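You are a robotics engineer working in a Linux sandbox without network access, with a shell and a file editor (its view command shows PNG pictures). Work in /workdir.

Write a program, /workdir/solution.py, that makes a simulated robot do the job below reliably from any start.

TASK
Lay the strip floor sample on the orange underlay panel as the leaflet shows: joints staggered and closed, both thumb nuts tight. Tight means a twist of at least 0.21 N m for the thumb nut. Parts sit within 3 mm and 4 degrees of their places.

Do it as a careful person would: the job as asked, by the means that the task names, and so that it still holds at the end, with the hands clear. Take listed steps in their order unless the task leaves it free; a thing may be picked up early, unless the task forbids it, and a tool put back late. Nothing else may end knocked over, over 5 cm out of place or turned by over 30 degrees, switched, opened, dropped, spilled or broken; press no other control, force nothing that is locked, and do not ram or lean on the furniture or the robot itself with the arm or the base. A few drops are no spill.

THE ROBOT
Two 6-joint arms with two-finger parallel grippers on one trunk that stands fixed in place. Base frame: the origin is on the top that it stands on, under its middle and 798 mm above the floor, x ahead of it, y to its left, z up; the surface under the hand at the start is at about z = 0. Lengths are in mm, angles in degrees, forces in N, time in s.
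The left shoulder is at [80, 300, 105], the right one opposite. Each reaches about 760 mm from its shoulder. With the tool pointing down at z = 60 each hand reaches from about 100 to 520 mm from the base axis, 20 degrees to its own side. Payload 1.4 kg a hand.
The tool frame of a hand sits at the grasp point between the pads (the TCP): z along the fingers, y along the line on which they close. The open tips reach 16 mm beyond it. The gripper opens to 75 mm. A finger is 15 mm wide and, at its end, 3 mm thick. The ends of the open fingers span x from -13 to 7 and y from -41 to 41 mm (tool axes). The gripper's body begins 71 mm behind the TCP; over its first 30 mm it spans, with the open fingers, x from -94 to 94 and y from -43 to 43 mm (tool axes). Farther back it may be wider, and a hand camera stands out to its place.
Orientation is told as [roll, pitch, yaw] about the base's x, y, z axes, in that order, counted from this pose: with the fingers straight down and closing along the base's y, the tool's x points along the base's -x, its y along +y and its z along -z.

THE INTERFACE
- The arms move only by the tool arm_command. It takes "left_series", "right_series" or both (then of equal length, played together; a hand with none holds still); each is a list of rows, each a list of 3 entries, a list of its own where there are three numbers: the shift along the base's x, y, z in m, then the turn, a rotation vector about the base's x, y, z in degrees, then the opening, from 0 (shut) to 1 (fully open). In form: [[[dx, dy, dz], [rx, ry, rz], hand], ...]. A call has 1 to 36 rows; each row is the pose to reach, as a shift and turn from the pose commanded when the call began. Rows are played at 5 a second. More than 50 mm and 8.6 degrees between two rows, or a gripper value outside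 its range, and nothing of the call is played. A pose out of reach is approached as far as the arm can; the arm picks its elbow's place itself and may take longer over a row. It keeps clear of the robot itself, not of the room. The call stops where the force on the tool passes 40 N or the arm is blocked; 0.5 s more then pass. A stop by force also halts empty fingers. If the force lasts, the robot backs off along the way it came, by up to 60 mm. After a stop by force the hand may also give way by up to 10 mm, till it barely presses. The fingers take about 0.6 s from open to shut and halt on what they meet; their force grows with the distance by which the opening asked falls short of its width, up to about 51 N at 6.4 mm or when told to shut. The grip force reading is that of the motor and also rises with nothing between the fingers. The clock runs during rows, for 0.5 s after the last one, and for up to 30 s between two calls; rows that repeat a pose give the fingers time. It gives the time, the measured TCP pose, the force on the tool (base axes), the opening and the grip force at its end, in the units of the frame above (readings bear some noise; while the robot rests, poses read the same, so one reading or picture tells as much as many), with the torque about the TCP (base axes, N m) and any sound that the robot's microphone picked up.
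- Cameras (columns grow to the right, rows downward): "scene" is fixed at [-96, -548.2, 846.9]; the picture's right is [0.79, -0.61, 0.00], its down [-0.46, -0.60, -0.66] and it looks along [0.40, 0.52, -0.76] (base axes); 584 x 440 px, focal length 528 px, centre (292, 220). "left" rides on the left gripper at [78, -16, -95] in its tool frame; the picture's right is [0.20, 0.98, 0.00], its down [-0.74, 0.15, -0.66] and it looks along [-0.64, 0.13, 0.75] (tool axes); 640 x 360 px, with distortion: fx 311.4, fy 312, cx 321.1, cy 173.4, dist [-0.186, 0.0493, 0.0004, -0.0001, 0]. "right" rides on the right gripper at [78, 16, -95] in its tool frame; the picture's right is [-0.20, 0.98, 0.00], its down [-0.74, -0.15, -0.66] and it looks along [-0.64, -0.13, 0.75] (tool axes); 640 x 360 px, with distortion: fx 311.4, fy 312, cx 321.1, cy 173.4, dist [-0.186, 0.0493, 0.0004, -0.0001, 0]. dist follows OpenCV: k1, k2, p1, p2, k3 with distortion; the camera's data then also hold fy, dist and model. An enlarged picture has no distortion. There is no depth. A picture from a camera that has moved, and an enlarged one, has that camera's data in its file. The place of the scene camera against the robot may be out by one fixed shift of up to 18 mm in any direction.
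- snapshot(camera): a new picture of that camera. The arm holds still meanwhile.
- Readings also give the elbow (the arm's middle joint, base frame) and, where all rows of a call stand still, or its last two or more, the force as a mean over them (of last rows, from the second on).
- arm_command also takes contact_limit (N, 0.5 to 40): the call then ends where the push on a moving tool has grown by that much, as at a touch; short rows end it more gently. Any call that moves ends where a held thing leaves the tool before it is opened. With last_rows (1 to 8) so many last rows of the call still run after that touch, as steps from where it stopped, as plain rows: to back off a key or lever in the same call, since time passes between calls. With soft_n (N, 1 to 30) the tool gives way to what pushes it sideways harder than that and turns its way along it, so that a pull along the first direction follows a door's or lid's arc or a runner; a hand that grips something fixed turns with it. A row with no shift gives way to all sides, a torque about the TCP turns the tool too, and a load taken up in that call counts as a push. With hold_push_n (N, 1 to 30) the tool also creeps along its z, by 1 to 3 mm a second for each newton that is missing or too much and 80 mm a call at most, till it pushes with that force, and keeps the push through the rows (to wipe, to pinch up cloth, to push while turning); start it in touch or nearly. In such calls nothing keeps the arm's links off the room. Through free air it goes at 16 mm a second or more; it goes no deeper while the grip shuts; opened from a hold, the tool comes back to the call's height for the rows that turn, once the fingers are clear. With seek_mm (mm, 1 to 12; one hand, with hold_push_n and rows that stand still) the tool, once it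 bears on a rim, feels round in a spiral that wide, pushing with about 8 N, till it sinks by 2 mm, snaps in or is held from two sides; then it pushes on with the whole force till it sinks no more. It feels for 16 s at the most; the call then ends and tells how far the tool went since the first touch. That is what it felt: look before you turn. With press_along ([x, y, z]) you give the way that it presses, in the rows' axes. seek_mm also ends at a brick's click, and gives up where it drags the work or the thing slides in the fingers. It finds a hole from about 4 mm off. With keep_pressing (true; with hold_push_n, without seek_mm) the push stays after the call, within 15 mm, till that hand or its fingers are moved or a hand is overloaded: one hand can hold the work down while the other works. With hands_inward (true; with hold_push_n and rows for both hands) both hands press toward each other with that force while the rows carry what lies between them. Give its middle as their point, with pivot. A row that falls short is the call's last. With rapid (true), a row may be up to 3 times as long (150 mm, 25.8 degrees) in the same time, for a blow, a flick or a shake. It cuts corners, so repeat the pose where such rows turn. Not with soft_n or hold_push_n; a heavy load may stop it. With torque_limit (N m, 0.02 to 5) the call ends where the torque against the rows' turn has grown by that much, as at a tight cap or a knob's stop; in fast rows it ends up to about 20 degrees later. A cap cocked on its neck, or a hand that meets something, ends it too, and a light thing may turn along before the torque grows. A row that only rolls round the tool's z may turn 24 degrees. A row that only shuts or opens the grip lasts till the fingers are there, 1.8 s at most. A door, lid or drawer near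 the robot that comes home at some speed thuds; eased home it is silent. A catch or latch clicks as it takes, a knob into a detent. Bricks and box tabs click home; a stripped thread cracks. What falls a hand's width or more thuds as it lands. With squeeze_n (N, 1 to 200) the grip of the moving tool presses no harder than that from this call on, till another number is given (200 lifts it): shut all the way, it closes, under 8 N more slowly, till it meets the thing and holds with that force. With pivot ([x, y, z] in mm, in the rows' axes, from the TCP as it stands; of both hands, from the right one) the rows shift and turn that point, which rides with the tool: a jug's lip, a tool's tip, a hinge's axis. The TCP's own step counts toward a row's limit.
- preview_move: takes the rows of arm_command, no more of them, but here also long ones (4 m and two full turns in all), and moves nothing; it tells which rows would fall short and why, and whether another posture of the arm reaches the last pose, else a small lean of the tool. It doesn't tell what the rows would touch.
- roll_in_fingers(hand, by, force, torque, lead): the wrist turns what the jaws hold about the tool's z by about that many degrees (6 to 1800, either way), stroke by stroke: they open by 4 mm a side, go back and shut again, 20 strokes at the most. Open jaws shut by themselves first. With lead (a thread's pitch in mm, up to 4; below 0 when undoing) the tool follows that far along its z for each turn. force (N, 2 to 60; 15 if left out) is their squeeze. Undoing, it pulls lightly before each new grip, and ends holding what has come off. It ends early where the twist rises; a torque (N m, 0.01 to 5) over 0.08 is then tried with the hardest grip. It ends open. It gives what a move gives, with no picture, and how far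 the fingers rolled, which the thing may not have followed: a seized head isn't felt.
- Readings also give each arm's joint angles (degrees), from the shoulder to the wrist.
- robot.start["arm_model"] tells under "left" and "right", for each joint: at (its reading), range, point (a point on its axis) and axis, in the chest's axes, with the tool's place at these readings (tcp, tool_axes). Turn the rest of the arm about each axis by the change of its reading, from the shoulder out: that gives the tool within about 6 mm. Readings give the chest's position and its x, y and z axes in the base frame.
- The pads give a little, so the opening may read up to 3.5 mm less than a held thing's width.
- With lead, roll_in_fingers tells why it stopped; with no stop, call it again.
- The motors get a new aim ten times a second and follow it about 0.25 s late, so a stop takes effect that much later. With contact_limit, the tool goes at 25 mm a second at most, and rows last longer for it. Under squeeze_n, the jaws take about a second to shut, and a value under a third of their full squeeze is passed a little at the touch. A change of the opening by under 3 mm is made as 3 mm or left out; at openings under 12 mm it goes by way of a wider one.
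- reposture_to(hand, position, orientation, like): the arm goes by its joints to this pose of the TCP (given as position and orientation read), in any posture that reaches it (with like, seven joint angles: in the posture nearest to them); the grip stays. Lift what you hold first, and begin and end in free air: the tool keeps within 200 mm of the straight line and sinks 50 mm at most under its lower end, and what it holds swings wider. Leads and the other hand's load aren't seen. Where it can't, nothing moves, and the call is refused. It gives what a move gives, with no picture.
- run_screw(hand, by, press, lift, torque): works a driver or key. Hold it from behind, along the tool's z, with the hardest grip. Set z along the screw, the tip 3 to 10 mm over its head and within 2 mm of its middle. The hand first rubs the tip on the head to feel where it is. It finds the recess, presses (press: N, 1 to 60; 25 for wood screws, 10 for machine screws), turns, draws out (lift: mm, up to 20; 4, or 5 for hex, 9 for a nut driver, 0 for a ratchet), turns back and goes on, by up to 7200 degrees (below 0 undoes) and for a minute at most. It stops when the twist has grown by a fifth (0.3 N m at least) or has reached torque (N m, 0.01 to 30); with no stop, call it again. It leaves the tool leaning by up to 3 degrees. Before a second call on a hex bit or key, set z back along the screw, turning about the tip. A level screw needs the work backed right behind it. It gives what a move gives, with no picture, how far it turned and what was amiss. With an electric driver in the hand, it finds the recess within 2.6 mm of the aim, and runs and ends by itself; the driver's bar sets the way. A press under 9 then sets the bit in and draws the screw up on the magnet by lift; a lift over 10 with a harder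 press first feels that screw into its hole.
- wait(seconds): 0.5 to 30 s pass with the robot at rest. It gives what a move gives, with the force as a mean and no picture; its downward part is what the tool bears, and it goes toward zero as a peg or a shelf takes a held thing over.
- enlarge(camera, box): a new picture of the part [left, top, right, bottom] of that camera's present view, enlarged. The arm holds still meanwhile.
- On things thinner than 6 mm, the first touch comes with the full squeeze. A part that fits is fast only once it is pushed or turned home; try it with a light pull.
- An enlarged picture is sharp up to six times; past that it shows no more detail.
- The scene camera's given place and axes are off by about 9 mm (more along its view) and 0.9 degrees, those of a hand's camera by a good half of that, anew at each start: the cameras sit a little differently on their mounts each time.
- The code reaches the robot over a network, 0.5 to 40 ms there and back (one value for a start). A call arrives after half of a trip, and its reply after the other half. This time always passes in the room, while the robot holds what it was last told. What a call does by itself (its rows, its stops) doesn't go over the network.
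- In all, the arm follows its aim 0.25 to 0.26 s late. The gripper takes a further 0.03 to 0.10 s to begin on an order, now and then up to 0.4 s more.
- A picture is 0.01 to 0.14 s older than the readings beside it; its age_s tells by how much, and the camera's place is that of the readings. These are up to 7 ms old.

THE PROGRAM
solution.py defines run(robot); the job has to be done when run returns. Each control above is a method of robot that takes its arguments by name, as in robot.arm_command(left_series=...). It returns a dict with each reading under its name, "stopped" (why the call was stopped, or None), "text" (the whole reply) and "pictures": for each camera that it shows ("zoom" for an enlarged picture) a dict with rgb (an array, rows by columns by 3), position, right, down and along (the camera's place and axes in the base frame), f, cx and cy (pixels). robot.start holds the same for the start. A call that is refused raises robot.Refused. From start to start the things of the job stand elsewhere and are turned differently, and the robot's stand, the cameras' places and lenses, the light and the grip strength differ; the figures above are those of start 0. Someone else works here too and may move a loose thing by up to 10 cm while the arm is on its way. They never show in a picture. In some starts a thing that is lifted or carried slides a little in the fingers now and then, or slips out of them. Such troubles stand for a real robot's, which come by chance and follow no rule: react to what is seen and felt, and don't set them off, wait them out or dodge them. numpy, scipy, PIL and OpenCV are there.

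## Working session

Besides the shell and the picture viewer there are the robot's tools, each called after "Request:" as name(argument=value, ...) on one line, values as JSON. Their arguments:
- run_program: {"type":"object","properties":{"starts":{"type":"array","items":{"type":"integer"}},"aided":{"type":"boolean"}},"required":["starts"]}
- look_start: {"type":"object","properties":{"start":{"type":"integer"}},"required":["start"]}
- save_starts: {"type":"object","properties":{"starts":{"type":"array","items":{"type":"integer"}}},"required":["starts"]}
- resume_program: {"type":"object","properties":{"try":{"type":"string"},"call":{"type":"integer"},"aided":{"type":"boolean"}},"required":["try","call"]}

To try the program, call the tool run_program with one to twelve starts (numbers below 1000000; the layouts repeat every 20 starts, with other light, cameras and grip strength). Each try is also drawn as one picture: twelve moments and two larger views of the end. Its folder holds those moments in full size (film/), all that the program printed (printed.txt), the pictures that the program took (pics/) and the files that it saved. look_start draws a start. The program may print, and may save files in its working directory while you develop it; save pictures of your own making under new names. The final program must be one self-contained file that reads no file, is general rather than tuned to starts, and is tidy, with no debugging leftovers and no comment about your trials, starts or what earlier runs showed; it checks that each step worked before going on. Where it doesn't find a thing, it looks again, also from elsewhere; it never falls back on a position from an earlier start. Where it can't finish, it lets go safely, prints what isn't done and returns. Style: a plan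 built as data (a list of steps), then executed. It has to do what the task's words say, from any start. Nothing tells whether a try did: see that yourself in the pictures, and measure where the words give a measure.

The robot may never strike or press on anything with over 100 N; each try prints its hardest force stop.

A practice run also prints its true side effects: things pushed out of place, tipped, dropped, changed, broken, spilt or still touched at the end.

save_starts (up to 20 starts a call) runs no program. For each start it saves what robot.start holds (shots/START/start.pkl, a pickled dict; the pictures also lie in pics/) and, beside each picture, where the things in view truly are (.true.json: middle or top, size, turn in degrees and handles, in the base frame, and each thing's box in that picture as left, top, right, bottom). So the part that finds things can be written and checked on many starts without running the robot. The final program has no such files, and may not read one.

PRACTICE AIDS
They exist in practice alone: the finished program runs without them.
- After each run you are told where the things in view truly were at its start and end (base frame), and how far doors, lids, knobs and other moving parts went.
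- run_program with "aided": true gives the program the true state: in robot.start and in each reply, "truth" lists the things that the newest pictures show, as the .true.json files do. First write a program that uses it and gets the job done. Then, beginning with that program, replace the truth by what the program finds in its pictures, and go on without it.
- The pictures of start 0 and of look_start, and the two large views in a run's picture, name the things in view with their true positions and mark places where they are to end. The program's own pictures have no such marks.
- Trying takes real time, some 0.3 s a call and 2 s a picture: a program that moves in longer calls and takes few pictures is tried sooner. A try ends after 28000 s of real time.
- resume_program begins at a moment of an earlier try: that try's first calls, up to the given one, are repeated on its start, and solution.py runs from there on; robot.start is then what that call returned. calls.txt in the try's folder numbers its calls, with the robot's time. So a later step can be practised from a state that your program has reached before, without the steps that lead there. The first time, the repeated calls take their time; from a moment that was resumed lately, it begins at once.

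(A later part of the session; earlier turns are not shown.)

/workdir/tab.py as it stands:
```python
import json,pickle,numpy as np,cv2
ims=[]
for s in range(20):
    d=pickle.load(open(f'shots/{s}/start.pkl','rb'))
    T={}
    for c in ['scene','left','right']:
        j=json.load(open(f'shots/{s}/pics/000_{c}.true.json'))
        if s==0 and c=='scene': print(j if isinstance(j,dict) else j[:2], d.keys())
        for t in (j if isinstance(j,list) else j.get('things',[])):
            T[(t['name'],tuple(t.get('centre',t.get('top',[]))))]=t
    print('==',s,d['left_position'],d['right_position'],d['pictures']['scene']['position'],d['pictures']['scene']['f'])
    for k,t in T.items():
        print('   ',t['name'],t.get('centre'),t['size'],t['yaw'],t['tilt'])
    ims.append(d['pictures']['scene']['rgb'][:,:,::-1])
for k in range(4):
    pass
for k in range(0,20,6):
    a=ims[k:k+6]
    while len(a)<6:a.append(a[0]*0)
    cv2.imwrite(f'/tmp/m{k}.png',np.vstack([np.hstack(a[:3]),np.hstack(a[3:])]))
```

```bash
cd /workdir; tail -c +13900 /tmp/tab.txt | sed 's/\.0//g; s/ \[145, 50, 18\]//; s/ \[95, 50, 18\]//; s/ \[30, 30, 14\]//; s/ \[240, 22, 50\]//; s/ \[240, 49, 18\]//; s/ \[760, 380, 9\]//; s/ \[420, 193, 265\]//; s/ floor strip//; s/ \[262, 255, 54\]//' | tr '\n' ';' | sed 's/;==/\n==/g; s/  */ /g'
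```

```text
 18] -90 0; long [425, 169, 18] -89 0; short [462, -312, 18] -3 0; short [574, -390, 18] 67 0; long [507, 171, 18] -87 0; skirting board [414, 342, 11] -177 90; threshold bar [347, -409, 18] -179 0; thumb nut [577, 184, 9] -165 14; thumb nut [366, -317, 16] -42 0; blue work board [384, -68, 5] -89 0; strip floor leaflet [738, -30, 133] -86 0; spirit level [680, -615, 26] [450, 22, 52] 0 0
== 10 [397.1, 296.8, 113.7] [397.9, -296.9, 120] [ -53.6 570.8 1173.1] 604.4; underlay panel [358, 15, 36] -90 0; long [204, 253, 18] 83 0; short [206, -180, 18] 45 0; short [322, -196, 18] -89 0; long [324, 251, 18] -91 0; long [406, 251, 18] -90 0; short [404, -196, 18] -89 0; short [510, -287, 18] -96 0; long [488, 250, 18] -89 0; skirting board [458, 383, 34] -8 0; threshold bar [342, -301, 18] 0 0; thumb nut [674, 279, 7] -105 0; thumb nut [397, -393, 7] 88 0; blue work board [358, 15, 5] -90 0; spirit level [680, -565, 26] [450, 22, 52] 0 0; strip floor leaflet [687, 2, 133] -88 0
== 11 [396.9, 296.9, 112.7] [397.8, -296.9, 119.6] [ -544.3 -1145.5 1060.4] 604.4; underlay panel [380, 85, 36] -89 0; long [258, 318, 18] -89 0; short [314, -111, 18] 177 0; short [189, -139, 17] -112 12; long [340, 320, 18] -90 0; long [191, 133, 18] -80 0; short [432, -125, 18] -88 0; short [521, -138, 18] -176 0; long [449, 319, 18] -93 0; skirting board [363, 495, 25] -5 0; threshold bar [492, -288, 18] -5 0; thumb nut [528, 478, 9] -52 14; thumb nut [502, -218, 16] -73 0; blue work board [381, 85, 5] -89 0; spirit level [680, -465, 26] [450, 22, 52] 0 0; strip floor leaflet [716, 124, 133] -94 0
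== 12 [398.6, 296.6, 112.3] [398.9, -297.5, 127.2] [-438.8 -696.2 1018.2] 604.4; underlay panel [454, 5, 36] 89 0; long [189, 247, 15] -92 17; short [204, -189, 18] -23 0; short [212, 83, 18] 130 0; long [305, 247, 18] -121 0; long [437, 239, 18] -91 0; short [433, -208, 18] -89 0; short [515, -209, 18] -91 0; long [519, 238, 18] -89 0; skirting board [377, 353, 34] 0 0; threshold bar [319, -337, 18] 100 0; thumb nut [547, 354, 16] -90 0; thumb nut [533, -384, 12] 57 51; blue work board [389, 3, 5] -90 0; strip floor leaflet [715, 47, 133] -91 0; spirit level [680, -565, 26] [450, 22, 52] 0 0
== 13 [220.6, 509.7, 114.1] [398, -296.8, 120.6] [ 69.9 -368.9 898.4] 473.5; underlay panel [391, 200, 36] -90 0; long [190, 422, 17] -1 6; short [203, 200, 18] 123 0; short [363, -162, 18] -64 0; long [357, 436, 18] -91 0; long [438, 436, 18] -90 0; short [460, -186, 17] 107 9; short [585, -196, 16] 119 8; long [521, 436, 18] -89 0; skirting board [361, 576, 34] 165 0; threshold bar [215, -85, 18] 122 0; thumb nut [516, 586, 12] -160 51; thumb nut [453, -69, 16] 149 0; spirit level [680, -365, 26] [450, 22, 52] 0 0; blue work board [392, 200, 5] -90 0
== 14 [396.7, 297.2, 113.6] [397.6, -297.3, 121] [ -51.9 -794.4 1128. ] 604.4; underlay panel [391, -50, 36] -90 0; long [274, 186, 18] -91 0; short [196, -199, 17] 132 9; short [357, -261, 18] -89 0; long [357, 186, 18] -91 0; long [438, 186, 18] -90 0; short [439, -261, 18] -89 0; short [520, -261, 18] -90 0; long [521, 186, 18] -89 0; skirting board [329, 376, 11] -6 90; threshold bar [377, -366, 18] 0 0; thumb nut [591, 193, 9] -13 14; thumb nut [532, -441, 9] 129 13; blue work board [392, -50, 5] -90 0; strip floor leaflet [732, -77, 133] -93 0; spirit level [680, -615, 26] [450, 22, 52] 0 0
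== 15 [397.9, 296.9, 125.4] [398.6, -297.8, 127.8] [-633.4 852.9 1117.9] 604.4; underlay panel [391, 0, 36] -90 0; long [299, 285, 18] -173 0; short [255, -219, 18] -119 0; short [357, -211, 18] -89 0; long [195, 69, 17] -75 12; long [438, 236, 18] -90 0; short [494, -196, 18] 36 0; short [593, -312, 16] -83 13; long [562, 274, 18] -160 0; skirting board [377, 349, 34] 0 0; threshold bar [283, -339, 18] 4 0; thumb nut [379, 163, 16] -159 0; thumb nut [481, -387, 12] -82 46; blue work board [392, 0, 5] -90 0; spirit level [680, -565, 26] [450, 22, 52] 0 0; strip floor leaflet [732, -21, 133] -88 0
== 16 [396.5, 297.1, 114.1] [397.6, -297.6, 120.9] [-285.8 652.7 954.8] 604.4; underlay panel [391, 0, 36] -90 0; long [227, 205, 18] -150 0; short [188, -128, 16] -166 8; short [357, -211, 18] -89 0; long [357, 236, 18] -91 0; long [438, 236, 18] -90 0; short [439, -211, 18] -89 0; short [563, -280, 18] 163 0; long [521, 236, 18] -89 0; skirting board [377, 349, 34] 0 0; threshold bar [389, -395, 17] -107 4; thumb nut [281, 301, 16] 102 0; thumb nut [279, -334, 16] 90 0; blue work board [392, 0, 5] -90 0; spirit level [680, -565, 26] [450, 22, 52] 0 0; strip floor leaflet [730, 11, 133] -84 0
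== 17 [397.7, 296.5, 102.8] [398.2, -297.5, 121] [-507. 1403. 1523.3] 604.4; underlay panel [391, -100, 36] -90 0; long [216, 160, 18] 58 0; short [223, -311, 18] -70 0; short [192, -158, 17] -145 9; long [357, 136, 18] -91 0; long [438, 136, 18] -90 0; short [507, -301, 18] 130 0; short [446, -481, 18] -3 0; long [521, 136, 18] -89 0; skirting board [412, 295, 25] -1 0; threshold bar [377, -416, 18] 0 0; thumb nut [573, -388, 16] 136 0; blue work board [392, -100, 5] -90 0; strip floor leaflet [725, -139, 133] -95 0
== 18 [397.6, 296.8, 117.7] [398.7, -297.2, 120.3] [ -93.9 603.9 1232.6] 604.4; underlay panel [428, 13, 36] 3 0; long [196, 167, 16] -91 22; short [203, -231, 18] -3 0; short [314, -165, 18] -172 0; long [357, 236, 18] -91 0; long [438, 236, 18] -90 0; short [189, -21, 16] 109 10; short [515, -228, 18] 150 0; long [521, 236, 18] -89 0; skirting board [342, 367, 34] -16 0; threshold bar [370, -370, 18] -28 0; thumb nut [547, 352, 16] -90 0; thumb nut [540, -347, 16] 3 0; blue work board [392, 0, 5] -90 0; spirit level [680, -565, 26] [450, 22, 52] 0 0; strip floor leaflet [725, -38, 133] -98 0
== 19 [398.2, 297.1, 117.3] [398.8, -296.6, 127.7] [-116. -857.1 1152.7] 604.4; underlay panel [448, -167, 36] 89 0; long [185, 95, 16] -16 6; short [222, -365, 18] 172 0; short [357, -361, 18] -89 0; long [357, 86, 18] -91 0; long [438, 86, 18] -90 0; short [457, -370, 18] 150 0; short [588, -403, 17] -171 9; long [521, 86, 18] -89 0; skirting board [377, 199, 34] 0 0; threshold bar [337, -548, 17] 43 4; thumb nut [552, 237, 12] 179 44; thumb nut [554, -518, 16] -120 0; blue work board [392, -150, 5] -90 0; strip floor leaflet [719, -78, 133] -88 0;
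```

View /tmp/m0.png

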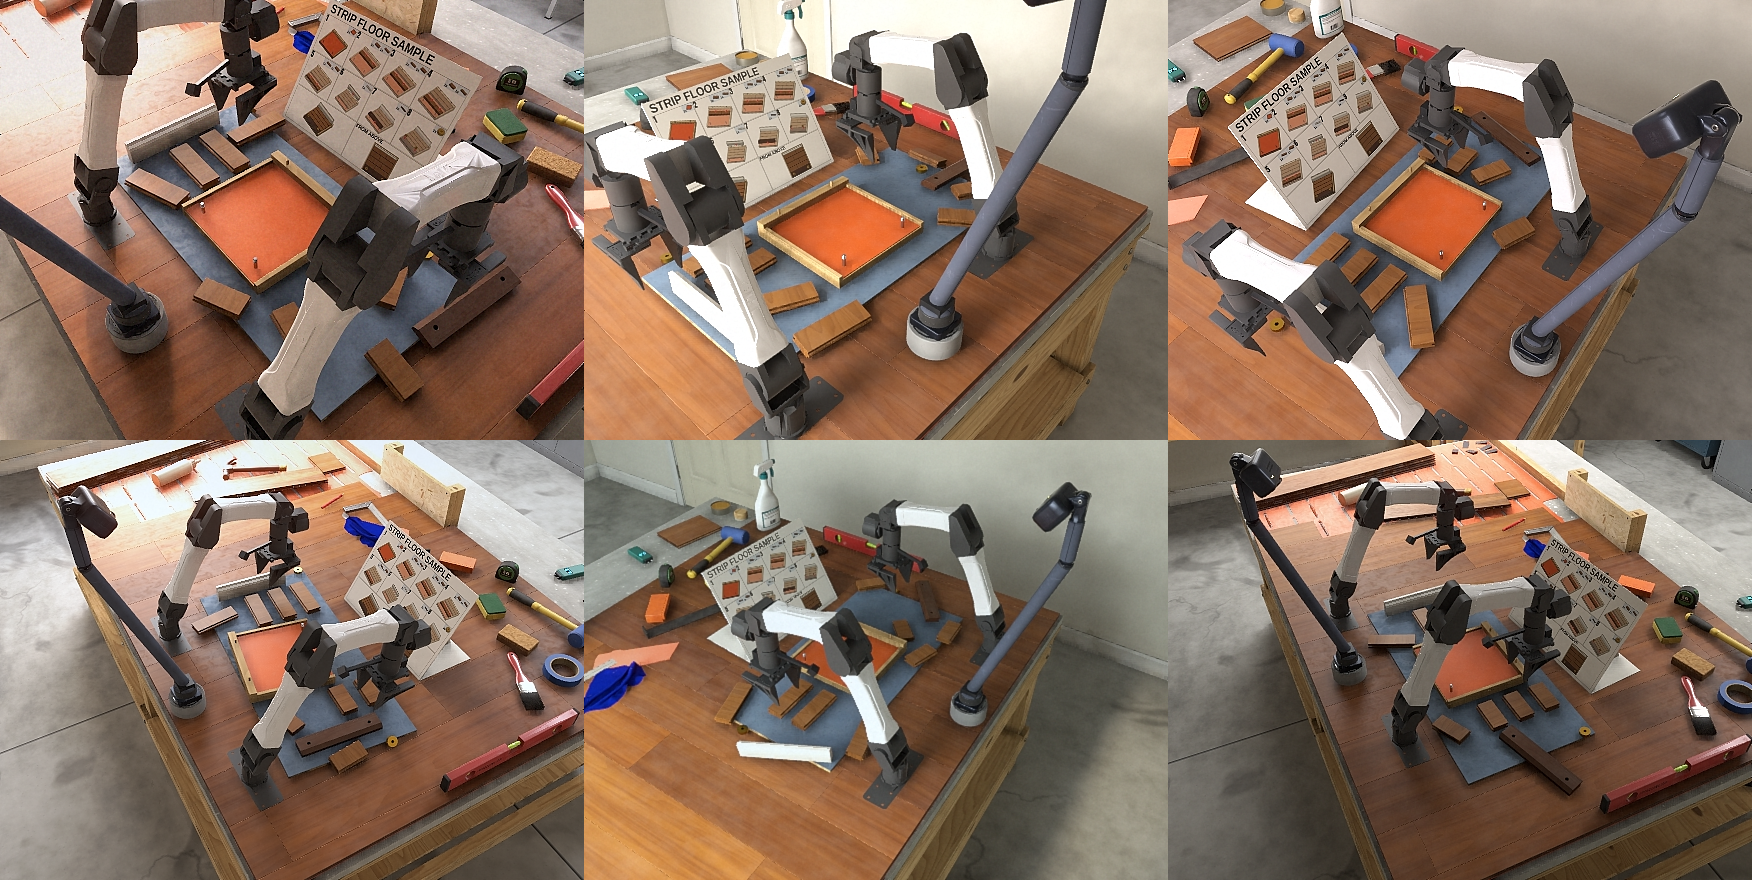

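View /tmp/m6.png

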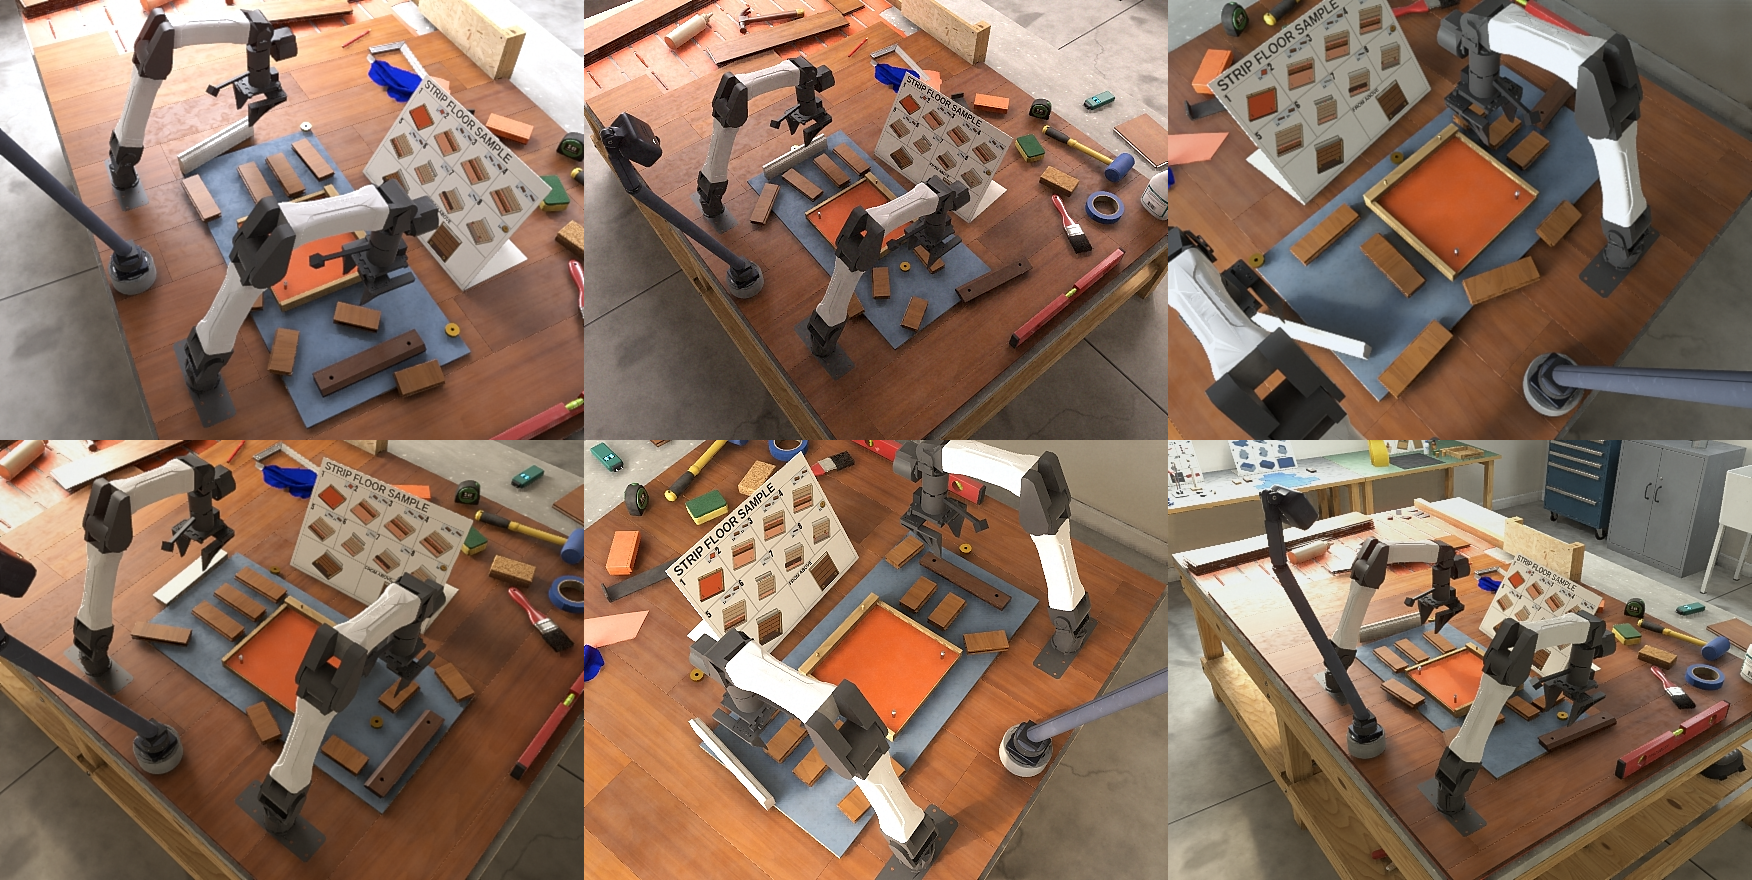

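View /tmp/m12.png

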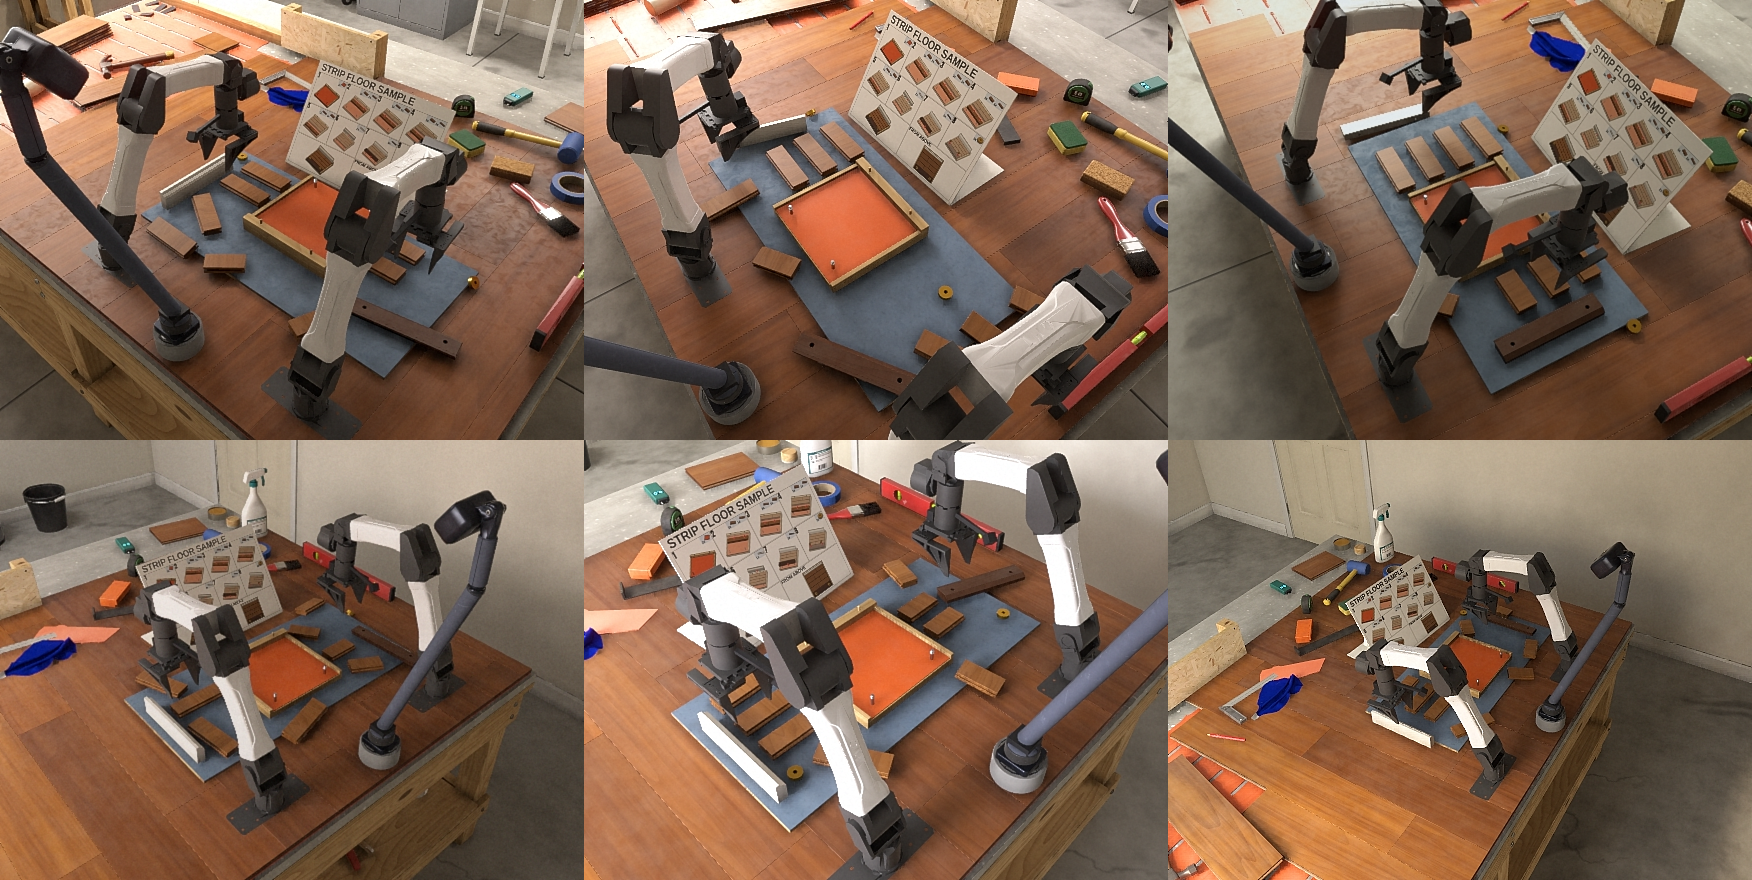

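```bash
cd /workdir; cat > solution.py <<'E'
import numpy as np, os, sys, time
def show(r):
    print({k:(v if k!='pictures' else list(v)) for k,v in r.items() if k in('text','stopped','pictures')}, [k for k in r])
def run(robot):
    print(os.getcwd(), os.listdir('.'), os.path.exists('/workdir/tab.py'), os.cpu_count(), sys.version)
    t=time.time()
    r=robot.preview_move(left_series=[[[0.0,0,0.1],[0,0,0],1]]); print(r)
    r=robot.preview_move(left_series=[[[0.5,0,0.0],[0,0,0],1]]); print(r)
    print(time.time()-t);t=time.time()
    r=robot.arm_command(left_series=[[[0,0,0],[0,0,0],1]]); show(r)
    print(time.time()-t);t=time.time()
    r=robot.reposture_to(hand='left',position=[430,160,260],orientation=[0,-25,-5]); show(r)
    print(time.time()-t);t=time.time()
    r=robot.snapshot(camera='left'); show(r); print({k:v for k,v in r['pictures']['left'].items() if k!='rgb'})
    print(time.time()-t);t=time.time()
    r=robot.enlarge(camera='left',box=[160,0,480,180]); show(r); print({k:(v if k!='rgb' else v.shape) for k,v in r['pictures']['zoom'].items()})
    print(time.time()-t);t=time.time()
    r=robot.reposture_to(hand='right',position=[250,-500,200],orientation=[0,0,-45]); show(r)
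    r=robot.reposture_to(hand='left',position=[250,500,200],orientation=[0,0,45]); show(r)
    for b in [[300,15,370,70],[335,30,405,85],[365,45,435,100],[400,60,480,125],[295,55,365,110],[320,70,390,125],[350,85,420,140],[380,100,450,160],[285,85,355,140],[335,115,405,175]]:
        r=robot.enlarge(camera='scene',box=b)
    print(r['text'])
    r=robot.snapshot(camera='scene')
E
```

```text
(no output)
```

Request:
run_program(starts=[0])

```text
start 0: the program crashed; ended at 1 s after 4 calls; force stops 0; side effects: none; picture: runs/003_start0/film.png
truly, at the start (base frame, mm): underlay panel middle [327.0, 56.0, 36.0], turned -89.0 degrees; long floor strip middle [186.0, 276.0, 18.0], turned -70.0 degrees; short floor strip middle [143.0, -49.0, 18.0], turned -64.0 degrees; short floor strip middle [293.0, -339.0, 16.0], turned -92.0 degrees; long floor strip middle [288.0, 291.0, 18.0], turned -90.0 degrees; long floor strip middle [370.0, 293.0, 18.0], turned -89.0 degrees; short floor strip middle [208.0, -180.0, 18.0], turned -100.0 degrees; short floor strip middle [408.0, -213.0, 18.0], turned -151.0 degrees; long floor strip middle [480.0, 312.0, 18.0], turned 0.0 degrees; skirting board middle [306.0, 404.0, 34.0], turned 1.0 degrees; threshold bar middle [494.0, -332.0, 15.0], turned 178.0 degrees; thumb nut middle [518.0, 395.0, 12.0], turned -25.0 degrees; thumb nut middle [517.0, -205.0, 16.0], turned -82.0 degrees; blue work board middle [328.0, 56.0, 5.0], turned -89.0 degrees; strip floor leaflet middle [676.0, 124.0, 133.0], turned -87.0 degrees; spirit level middle [630.0, -515.0, 26.0], turned 0.0 degrees
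truly, at the end (base frame, mm): underlay panel middle [327.0, 56.0, 36.0], turned -89.0 degrees; long floor strip middle [186.0, 276.0, 18.0], turned -70.0 degrees; short floor strip middle [143.0, -49.0, 18.0], turned -64.0 degrees; short floor strip middle [293.0, -339.0, 16.0], turned -92.0 degrees; long floor strip middle [288.0, 291.0, 18.0], turned -90.0 degrees; long floor strip middle [370.0, 293.0, 18.0], turned -89.0 degrees; short floor strip middle [208.0, -180.0, 18.0], turned -100.0 degrees; short floor strip middle [408.0, -213.0, 18.0], turned -151.0 degrees; long floor strip middle [480.0, 312.0, 18.0], turned 0.0 degrees; skirting board middle [306.0, 404.0, 34.0], turned 1.0 degrees; threshold bar middle [494.0, -332.0, 15.0], turned 178.0 degrees; thumb nut middle [518.0, 395.0, 12.0], turned -25.0 degrees; thumb nut middle [517.0, -205.0, 16.0], turned -82.0 degrees; blue work board middle [328.0, 56.0, 5.0], turned -89.0 degrees; strip floor leaflet middle [676.0, 124.0, 133.0], turned -87.0 degrees; spirit level middle [630.0, -515.0, 26.0], turned 0.0 degrees
 the last pose from here; it does with the tool turned by [0.0, -15.0, 0.0] degrees about the base axes)', 'pictures': {}}
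{'stopped': None, 'text': 'left hand would fall short: row 1 (row 1: joint 4 at its end (1 is at the shoulder); short by 450.0 mm and 0.0 degrees; no clear posture reaches the last pose from here)', 'left hand would fall short': 'row 1 (row 1: joint 4 at its end (1 is at the shoulder); short by 450.0 mm and 0.0 degrees; no clear posture reaches the last pose from here)', 'pictures': {}}
0.5769507884979248
{'stopped': None, 'text': "clock: 0.8\nleft_position: [398.6, 296.8, 117.7]\nleft_orientation: [-0.2, 1.0, 0.0]\nleft_wrist_force: [0.0, 1.0, -0.1]\nleft_mean force: [-0.03, 0.15, 0.21]\nleft_torque: [-0.01, 0.02, -0.06]\nleft_width: 74.9\nleft_finger_force: 0.1\nleft_joint angles: [0.4, 25.8, 0.0, 74.7, 80.5, 89.8, 0.4]\nleft_elbow: [195.0, 299.1, 343.0]\nright_position: [397.4, -296.9, 120.2]\nright_orientation: [0.2, 1.8, -0.1]\nright_wrist_force: [-0.5, 0.7, -0.4]\nright_mean force: [0.07, 0.19, 0.31]\nright_torque: [0.01, -0.01, -0.02]\nright_width: 74.9\nright_finger_force: 0.1\nright_joint angles: [0.4, 26.4, 0.0, 73.4, 82.0, 89.8, 0.4]\nright_elbow: [196.9, -299.1, 342.0]\nleft joints allow a turn about the tool's z of: [120.0, -120.0]\nchest position: [-0.0, 0.1, 105.2]\nchest axes: [[1.0, 0.0, 0.0], [0.0, 1.0, 0.0], [0.0, 0.0, 1.0]]", 'pictures': []} ['stopped', 'text', 'clock', 'left_position', 'left_orientation', 'left_wrist_force', 'left_mean force', 'left_torque', 'left_width', 'left_finger_force', 'left_joint angles', 'left_elbow', 'right_position', 'right_orientation', 'right_wrist_force', 'right_mean force', 'right_torque', 'right_width', 'right_finger_force', 'right_joint angles', 'right_elbow', "left joints allow a turn about the tool's z of", 'chest position', 'chest axes', 'pictures']
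0.9286320209503174
Traceback (most recent call last):
  File "solution.py", line 12, in run
    r=robot.reposture_to(hand='left',position=[430,160,260],orientation=[0,-25,-5]); show(r)
Refused: it found no way there; nothing moved
```

```bash
cd /workdir; head -c 1500 runs/003_start0/printed.txt; python3 - <<'E'
import pickle,numpy as np
np.set_printoptions(precision=2,suppress=True,linewidth=200)
from scipy.spatial.transform import Rotation as Ro
def fk(m,q):
    R=np.eye(3);t=np.zeros(3)
    P=[];A=[]
    for i in range(7):
        a=np.array(m['axis'][i]);p=np.array(m['point'][i])
        P.append(R@p+t);A.append(R@a)
        if not a.any(): continue
        Ri=Ro.from_rotvec(a/np.linalg.norm(a)*np.radians(q[i]-m['at'][i])).as_matrix()
        t=R@(p-Ri@p)+t;R=R@Ri
    return R@np.array(m['tcp'])+t,R@np.array(m['tool_axes']).T,P,A
for s in [0,1,13]:
    d=pickle.load(open(f'shots/{s}/start.pkl','rb'))
    for h in ['left','right']:
        m=d['arm_model'][h]
        p,R,P,A=fk(m,[0,0,0,90,0,90,0])
        print(s,h,m['at'],p,R.ravel(),d['chest position'],d['chest axes'])
        if s==0: print(np.hstack([P,A]))
    print({k:v for k,v in d['pictures']['left'].items() if k!='rgb'})
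    print({k:v for k,v in d['pictures']['right'].items() if k!='rgb'})
    print({k:v for k,v in d['pictures']['scene'].items() if k!='rgb'})
E
```

```text
/workdir/runs/003_start0 ['.link', 'solution.py', 'printed.txt', 'pics'] True 2 3.13.15 (main, Aug  5 2026, 12:25:43) [GCC 15.3.0]
{'stopped': None, 'text': 'left hand would fall short: row 1 (row 1: joint 4 at its end (1 is at the shoulder); short by 70.0 mm and 0.0 degrees; no clear posture reaches the last pose from here; it does with the tool turned by [0.0, -15.0, 0.0] degrees about the base axes)', 'left hand would fall short': 'row 1 (row 1: joint 4 at its end (1 is at the shoulder); short by 70.0 mm and 0.0 degrees; no clear posture reaches the last pose from here; it does with the tool turned by [0.0, -15.0, 0.0] degrees about the base axes)', 'pictures': {}}
{'stopped': None, 'text': 'left hand would fall short: row 1 (row 1: joint 4 at its end (1 is at the shoulder); short by 450.0 mm and 0.0 degrees; no clear posture reaches the last pose from here)', 'left hand would fall short': 'row 1 (row 1: joint 4 at its end (1 is at the shoulder); short by 450.0 mm and 0.0 degrees; no clear posture reaches the last pose from here)', 'pictures': {}}
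0.5769507884979248
{'stopped': None, 'text': "clock: 0.8\nleft_position: [398.6, 296.8, 117.7]\nleft_orientation: [-0.2, 1.0, 0.0]\nleft_wrist_force: [0.0, 1.0, -0.1]\nleft_mean force: [-0.03, 0.15, 0.21]\nleft_torque: [-0.01, 0.02, -0.06]\nleft_width: 74.9\nleft_finger_force: 0.1\nleft_joint angles: [0.4, 25.8, 0.0, 74.7, 80.5, 89.8, 0.4]\nleft_elbow: [195.0, 299.1, 343.0]\nright_position: [397.4, -296.9, 120.2]\nright_orientati0 left [0.36, 25.78, 0.0, 74.7, 80.5, 89.82, 0.36] [565.23 300.04 280.03] [-0. -0.  1. -0.  1.  0. -1. -0. -0.] [-0.0, 0.1, 105.2] [[1.0, 0.0, 0.0], [0.0, 1.0, 0.0], [0.0, 0.0, 1.0]]
[[ 60.   300.   -40.9    0.     0.    -1.  ]
 [ 80.   300.03   0.    -0.     1.     0.  ]
 [ 80.   300.03   0.     0.     0.     0.  ]
 [ 79.95 299.94 264.06  -0.     1.    -0.  ]
 [324.94 300.02 324.02  -0.     1.    -0.  ]
 [398.97 299.96 363.6    0.    -0.     1.  ]
 [434.25 300.03 324.09  -1.    -0.     0.  ]]
0 right [0.34, 26.35, 0.0, 73.41, 82.0, 89.78, 0.43] [ 565.26 -299.98  280.  ] [-0.  0.  1. -0.  1. -0. -1. -0. -0.] [-0.0, 0.1, 105.2] [[1.0, 0.0, 0.0], [0.0, 1.0, 0.0], [0.0, 0.0, 1.0]]
[[  60.   -300.    -40.9     0.      0.      1.  ]
 [  80.   -300.02    0.      0.      1.      0.  ]
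 [  80.   -300.02    0.      0.      0.      0.  ]
 [  80.01 -300.01  264.04    0.      1.      0.  ]
 [ 324.99 -300.    324.04    0.      1.      0.  ]
 [ 399.01 -300.02  363.53   -0.     -0.     -1.  ]
 [ 434.34 -300.02  323.99    1.     -0.     -0.  ]]
{'position': array([322.6, 281.3, 214.1]), 'right': array([-0.2 ,  0.98, -0.  ]), 'down': array([0.75, 0.16, 0.64]), 'along': array([ 0.63,  0.13, -0.76]), 'f': 311.4, 'cx': 321.1, 'cy': 173.4, 'fy': 312.0, 'dist': array([-0.19,  0.05,  0.  , -0.  ,  0.  ]), 'model': 'radial', 'age_s': 0.019}
{'position': array([ 323.7, -281.2,  217.1]), 'right': array([ 0.2 ,  0.98, -0.  ]), 'down': array([ 0.76, -0.16,  0.63]), 'along': array([ 0.62, -0.13, -0.77]), 'f': 311.4, 'cx': 321.1, 'cy': 173.4, 'fy': 312.0, 'dist': array([-0.19,  0.05,  0.  , -0.  ,  0.  ]), 'model': 'radial', 'age_s': 0.016}
{'position': array([ -96. , -548.2,  846.9]), 'right': array([ 0.79, -0.61,  0.  ]), 'down': array([-0.46, -0.6 , -0.66]), 'along': array([ 0.4 ,  0.52, -0.76]), 'f': 527.6, 'cx': 292.0, 'cy': 220.0, 'age_s': 0.035}
1 left [0.36, 25.7, 0.0, 75.76, 79.97, 89.78, 0.33] [565.26 300.   279.98] [-0.  0.  1. -0.  1. -0. -1. -0. -0.] [0.0, -0.1, 105.1] [[1.0, 0.0, 0.0], [0.0, 1.0, 0.0], [0.0, 0.0, 1.0]]
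1 right [0.35, 26.33, 0.0, 73.28, 82.07, 89.83, 0.4] [ 565.33 -299.95  279.97] [-0. -0.  1. -0.  1.  0. -1. -0. -0.] [0.0, -0.1, 105.1] [[1.0, 0.0, 0.0], [0.0, 1.0, 0.0], [0.0, 0.0, 1.0]]
{'position': array([321.5, 281.1, 211.1]), 'right': array([-0.2 ,  0.98,  0.  ]), 'down': array([0.76, 0.16, 0.64]), 'along': array([ 0.62,  0.13, -0.77]), 'f': 311.4, 'cx': 321.1, 'cy': 173.4, 'fy': 312.0, 'dist': array([-0.19,  0.05,  0.  , -0.  ,  0.  ]), 'model': 'radial', 'age_s': 0.036}
{'position': array([ 324.1, -281.6,  217.3]), 'right': array([ 0.2 ,  0.98, -0.  ]), 'down': array([ 0.76, -0.15,  0.63]), 'along': array([ 0.62, -0.13, -0.77]), 'f': 311.4, 'cx': 321.1, 'cy': 173.4, 'fy': 312.0, 'dist': array([-0.19,  0.05,  0.  , -0.  ,  0.  ]), 'model': 'radial', 'age_s': 0.023}
{'position': array([-448. ,  638.2,  830.6]), 'right': array([-0.73, -0.68,  0.  ]), 'down': array([-0.4 ,  0.43, -0.81]), 'along': array([ 0.55, -0.59, -0.58]), 'f': 604.4, 'cx': 292.0, 'cy': 220.0, 'age_s': 0.059}
13 left [-45.41, 4.43, 0.0, 102.57, 72.83, 90.52, -45.49] [565.31 299.99 280.09] [ 0. -0.  1. -0.  1.  0. -1. -0. -0.] [0.0, -0.1, 105.1] [[1.0, 0.0, 0.0], [0.0, 1.0, 0.0], [0.0, 0.0, 1.0]]
13 right [0.37, 26.35, 0.0, 73.34, 81.99, 89.85, 0.74] [ 565.31 -299.98  280.06] [-0. -0.  1. -0.  1.  0. -1.  0. -0.] [0.0, -0.1, 105.1] [[1.0, 0.0, 0.0], [0.0, 1.0, 0.0], [0.0, 0.0, 1.0]]
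{'position': array([143.1, 492.5, 209.2]), 'right': array([-0.2 ,  0.98,  0.01]), 'down': array([0.74, 0.15, 0.65]), 'along': array([ 0.64,  0.14, -0.76]), 'f': 311.4, 'cx': 321.1, 'cy': 173.4, 'fy': 312.0, 'dist': array([-0.19,  0.05,  0.  , -0.  ,  0.  ]), 'model': 'radial', 'age_s': 0.088}
{'position': array([ 320.9, -280.8,  215.9]), 'right': array([ 0.21,  0.98, -0.01]), 'down': array([ 0.76, -0.16,  0.63]), 'along': array([ 0.62, -0.14, -0.77]), 'f': 311.4, 'cx': 321.1, 'cy': 173.4, 'fy': 312.0, 'dist': array([-0.19,  0.05,  0.  , -0.  ,  0.  ]), 'model': 'radial', 'age_s': 0.103}
{'position': array([  69.9, -368.9,  898.4]), 'right': array([ 0.82, -0.58,  0.  ]), 'down': array([-0.46, -0.65, -0.6 ]), 'along': array([ 0.35,  0.49, -0.8 ]), 'f': 473.5, 'cx': 292.0, 'cy': 220.0, 'age_s': 0.087}
```

```bash
mkdir -p /workdir/dev; cd /workdir/dev; cat > lib.py <<'E'
import numpy as np, cv2, pickle, time
from scipy.spatial.transform import Rotation as Ro
np.set_printoptions(precision=2,suppress=True,linewidth=200)
RAD=np.pi/180
def rx(a): c,s=np.cos(a*RAD),np.sin(a*RAD); return np.array([[1,0,0],[0,c,-s],[0,s,c]])
def ry(a): c,s=np.cos(a*RAD),np.sin(a*RAD); return np.array([[c,0,s],[0,1,0],[-s,0,c]])
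def rz(a): c,s=np.cos(a*RAD),np.sin(a*RAD); return np.array([[c,-s,0],[s,c,0],[0,0,1]])
def T(R=np.eye(3),p=(0,0,0)):
    M=np.eye(4);M[:3,:3]=R;M[:3,3]=p;return M
def inv(M): return T(M[:3,:3].T,-M[:3,:3].T@M[:3,3])
def rv(R): return Ro.from_matrix(R).as_rotvec(degrees=True)
def rot(v): return Ro.from_rotvec(np.array(v,float),degrees=True).as_matrix()
DOWN=np.diag([-1.,1,-1])
SIDE={'left':1,'right':-1}
def pose(p,rpy): return T(rz(rpy[2])@ry(rpy[1])@rx(rpy[0])@DOWN,p)
def rpy(M): return Ro.from_matrix(M[:3,:3]@DOWN).as_euler('xyz',degrees=True)
R0=ry(90)
LO=np.array([-148,-88,2,-88,-88,-118.]);HI=np.array([148,118,175,88,88,118.])
def chain(h,q):
    A=T(rz(q[0]),(60,300*SIDE[h],105));B=A@T(ry(q[1]),(20,0,0));C=B@T(ry(q[2]-90),(0,0,264))
    D=C@T(ry(q[3]),(245,0,60));E=D@T(rz(q[4]),(74,0,0));F=E@T(rx(q[5]));G=F@T(R0,(166.3,0,-44))
    return A,B,C,D,E,F,G
def fk(h,q): return chain(h,q)[-1]
def q_of(h,r):
    j=r[h+'_joint angles'];s=SIDE[h]
    return np.array([-s*j[0],j[1],j[3],j[4],s*(j[5]-90),-s*j[6]])
def ik(h,M):
    W=M[:3,3]-M[:3,:3]@(44,0,166.3)-(60,300*SIDE[h],105)
    a=np.degrees(np.arctan2(W[1],W[0]))
    N=rz(-a)@M[:3,:3]@R0.T
    q5=np.degrees(np.arcsin(np.clip(N[1,0],-1,1)));p=np.degrees(np.arctan2(-N[2,0],N[0,0]));q6=np.degrees(np.arctan2(-N[1,2],N[1,1]))
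    x=np.hypot(W[0],W[1])-20-74*np.cos(p*RAD);z=W[2]+74*np.sin(p*RAD)
    L1,L2=264,np.hypot(245,60);d=np.hypot(x,z)
    c=(L1*L1+d*d-L2*L2)/(2*L1*d)
    if abs(c)>1: return None
    q2=np.degrees(np.arctan2(x,z)-np.arccos(c))
    ex,ez=x-L1*np.sin(q2*RAD),z-L1*np.cos(q2*RAD)
    f=np.degrees(np.arctan2(60,245)-np.arctan2(ez,ex))
    return np.array([a,q2,f-q2+90,p-f,q5,q6])
def margin(q): return -99 if q is None else min((q-LO).min(),(HI-q).min())
CAM={h:T(np.linalg.qr(np.eye(3))[0]) for h in SIDE}
for h,s in SIDE.items():
    U,_,V=np.linalg.svd(np.array([[.2*s,.98,0],[-.74,.15*s,-.66],[-.64,.13*s,.75]]).T)
    CAM[h]=T(U@V,(78,-16*s,-95))
def meas(h,r): return pose(r[h+'_position'],r[h+'_orientation'])
def rows_for(start,way,opening,step=40,turn=7):
    rows=[];cur=start
    for M in way:
        v=rv(M[:3,:3]@cur[:3,:3].T);d=M[:3,3]-cur[:3,3]
        n=int(max(1,np.ceil(np.linalg.norm(d)/step),np.ceil(np.linalg.norm(v)/turn)))
        for i in range(1,n+1):
            rows.append(T(rot(v*i/n)@cur[:3,:3],cur[:3,3]+d*i/n))
        cur=M
    return rows
class Bot:
    def __init__(s,robot):
        s.r=robot;s.last=robot.start;s.open={h:min(1,robot.start[h+'_width']/74.9) for h in SIDE};s.log=[]
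    def upd(s,r):
        if 'left_position' in r: s.last=r
        return r
    def M(s,h): return meas(h,s.last)
    def q(s,h): return q_of(h,s.last)
    def play(s,h,poses,start=None,hold=0,**kw):
        base=s.M(h) if start is None else start
        poses=list(poses)+[poses[-1]]*hold
        while poses:
            ch,poses=poses[:36],poses[36:]
            rows=[[((M[:3,3]-base[:3,3])/1000).tolist(),rv(M[:3,:3]@base[:3,:3].T).tolist(),float(s.open[h])] for M in ch]
            r=s.upd(s.r.arm_command(**{h+'_series':rows},**kw))
            base=ch[-1]
            if r['stopped']: print('STOP',r['stopped']);break
        return r
    def line(s,h,*way,step=40,turn=7,**kw):
        return s.play(h,rows_for(s.M(h),way,1,step,turn),**kw)
    def joint(s,h,*qs,**kw):
        q0=s.q(h);way=[]
        for q in qs:
            q=np.array(q,float)
            n=int(np.ceil(np.abs(q-q0).max()/1))+1
            way+=[fk(h,q0+(q-q0)*i/n) for i in range(1,n+1)];q0=q
        st=fk(h,s.q(h));out=[];cur=st
        for i,M in enumerate(way):
            nx=way[min(i+1,len(way)-1)]
            if i==len(way)-1 or np.linalg.norm(nx[:3,3]-cur[:3,3])>45 or np.linalg.norm(rv(nx[:3,:3]@cur[:3,:3].T))>8:
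                out.append(M);cur=M
        return s.play(h,out,start=st,**kw)
    def grip(s,h,w,**kw):
        s.open[h]=np.clip(w/75,0,1)
        return s.play(h,[s.M(h)],**kw)
    def snap(s,c,box=None,tag=''):
        r=s.r.snapshot(camera=c) if box is None else s.r.enlarge(camera=c,box=[int(b) for b in box])
        p=r['pictures'][c if box is None else 'zoom']
        s.log.append(dict(cam=c,box=box,tag=tag,pic=p,truth=r.get('truth'),read={k:v for k,v in s.last.items() if k not in('pictures','text','arm_model')}))
        return p
    def save(s,name='log.pkl'): pickle.dump(s.log,open(name,'wb'))
E
python3 - <<'E'
from lib import *
for s in [0,13]:
    d=pickle.load(open(f'../shots/{s}/start.pkl','rb'))
    for h in SIDE:
        q=q_of(h,d);M=meas(h,d);print(q,ik(h,M),fk(h,q)[:3,3],M[:3,3],rv(fk(h,q)[:3,:3]@M[:3,:3].T))
        p=d['pictures'][h];C=T(np.array([p['right'],p['down'],p['along']]).T,p['position']);print((inv(M)@C)[:3].ravel(),'\n',CAM[h][:3].ravel())
# highest views looking down
rng=np.random.default_rng(0)
for lim in [10,20,30,40]:
  best=[]
  for i in range(60000):
    q=LO+4+(HI-LO-8)*rng.random(6);q[0]=0;q[1]=rng.uniform(-40,60);q[3]=rng.uniform(60,84)
    C=fk('left',q)@CAM['left']
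    if -C[2,2]>np.cos(lim*RAD): best.append((C[2,3],q,C[:3,3],fk('left',q)[:3,3]))
  best.sort(key=lambda b:-b[0]);print(lim,*best[:3],sep='\n')
E
```

```text
[-0.4 25.8 74.7 80.5 -0.2 -0.4] [-0.36 25.82 74.64 80.54 -0.21 -0.36] [398.53 296.75 117.54] [398.6 297.  117.7] [ 0.01  0.   -0.  ]
[  0.2   -0.74  -0.64  77.67   0.98   0.15   0.13 -16.03   0.    -0.66   0.75 -95.  ] 
 [  0.2   -0.74  -0.64  78.     0.98   0.15   0.13 -16.    -0.    -0.66   0.75 -95.  ]
[ 0.3 26.4 73.4 82.   0.2  0.4] [ 0.35 26.36 73.42 82.02  0.21  0.45] [ 397.49 -297.35  120.09] [ 397.3 -297.   120.3] [-0.01  0.    0.  ]
[ -0.2   -0.74  -0.64  76.63   0.98  -0.15  -0.13  16.     0.    -0.66   0.75 -94.38] 
 [ -0.2   -0.74  -0.64  78.     0.98  -0.15  -0.13  16.     0.    -0.66   0.75 -95.  ]
[ 45.4   4.4 102.6  72.8   0.5  45.5] [ 45.37   4.44 102.51  72.9    0.56  45.48] [220.65 509.67 113.84] [220.6 509.7 114.1] [-0.01 -0.08  0.  ]
[  0.2   -0.74  -0.64  77.97   0.98   0.15   0.13 -16.51   0.    -0.66   0.75 -94.84] 
 [  0.2   -0.74  -0.64  78.     0.98   0.15   0.13 -16.    -0.    -0.66   0.75 -95.  ]
[ 0.4 26.4 73.3 82.   0.2  0.7] [ 0.38 26.43 73.21 82.05  0.12  0.78] [ 397.87 -296.52  120.44] [ 398.  -296.8  120.6] [0.08 0.   0.1 ]
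[ -0.2   -0.74  -0.64  80.     0.98  -0.15  -0.13  15.62   0.    -0.66   0.75 -92.94] 
 [ -0.2   -0.74  -0.64  78.     0.98  -0.15  -0.13  16.     0.    -0.66   0.75 -95.  ]
10
(np.float64(469.7992864575009), array([   0.  ,   -2.31,   76.7 ,   81.82,  -43.89, -109.06]), array([359.24, 171.24, 469.8 ]), array([368.87, 154.73, 347.33]))
(np.float64(467.612044938056), array([   0.  ,   -4.29,   74.63,   83.26,  -33.83, -110.26]), array([354.38, 169.84, 467.61]), array([368.56, 173.13, 344.51]))
(np.float64(445.50477325168816), array([   0.  ,   12.47,   64.2 ,   74.18,  -34.94, -113.11]), array([451.19, 172.33, 445.5 ]), array([467.81, 171.57, 322.67]))
20
(np.float64(509.8042750268506), array([   0.  ,    2.1 ,   67.77,   79.86,  -52.37, -105.85]), array([355.27, 174.55, 509.8 ]), array([381.03, 142.45, 392.88]))
(np.float64(504.49075096532465), array([   0.  ,   -3.52,   71.66,   80.57,  -46.88, -102.55]), array([324.78, 168.93, 504.49]), array([358.22, 149.26, 386.76]))
(np.float64(481.44766262199914), array([   0.  ,   -1.43,   69.23,   78.48,  -33.77, -100.56]), array([347.11, 163.11, 481.45]), array([388.75, 171.61, 365.  ]))
30
(np.float64(574.4523819043961), array([   0.  ,   -0.36,   53.9 ,   80.13,  -46.01, -111.87]), array([314.91, 174.21, 574.45]), array([366.9 , 152.  , 464.14]))
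(np.float64(560.6495762885884), array([   0.  ,    7.96,   51.28,   82.96,  -59.51, -102.37]), array([335.84, 179.84, 560.65]), array([378.25, 134.89, 453.2 ]))
(np.float64(549.03899871498), array([   0.  ,  -11.59,   76.65,   79.3 ,  -64.86, -107.78]), array([268.55, 188.18, 549.04]), array([296.91, 131.65, 442.43]))
40
(np.float64(608.09310659245), array([   0.  ,   -6.62,   57.55,   78.44,  -64.83, -109.42]), array([241.1 , 188.79, 608.09]), array([294.07, 131.84, 511.58]))
(np.float64(607.540645360084), array([   0.  ,   -4.04,   46.72,   83.3 ,  -48.47, -106.29]), array([242.42, 171.96, 607.54]), array([314.15, 147.51, 509.45]))
(np.float64(599.2039853889632), array([   0.  ,    7.97,   33.87,   81.26,  -37.46, -108.23]), array([317.39, 168.63, 599.2 ]), array([394.14, 165.68, 501.91]))
```

```bash
cd /workdir; cat > solution.py <<'E'
import sys; sys.path.insert(0,'/workdir/dev')
from lib import *
def run(robot):
    b=Bot(robot)
    b.joint('right',[0,0,85,75,0,0],[-60,-10,90,70,0,0])
    b.joint('left',[0,0,85,75,0,0],[50,-10,90,70,0,0])
    b.snap('scene')
    for bx in [[300,15,370,70],[335,30,405,85],[365,45,435,100],[400,60,480,125],[295,55,365,110],[320,70,390,125],[350,85,420,140],[380,100,450,160],[285,85,355,140],[335,115,405,175]]:
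        b.snap('scene',bx)
    b.joint('left',[-20,0,77,82,-44,-109])
    print(b.last['text'])
    b.snap('left')
    b.snap('left',[0,0,640,360])
    b.joint('left',[25,0,77,82,-44,-109])
    b.snap('left')
    b.joint('left',[50,-10,90,70,0,0])
    b.joint('right',[-25,0,77,82,44,109])
    b.snap('right')
    b.joint('right',[20,0,77,82,44,109])
    b.snap('right')
    b.save()
E
```

```text
(no output)
```

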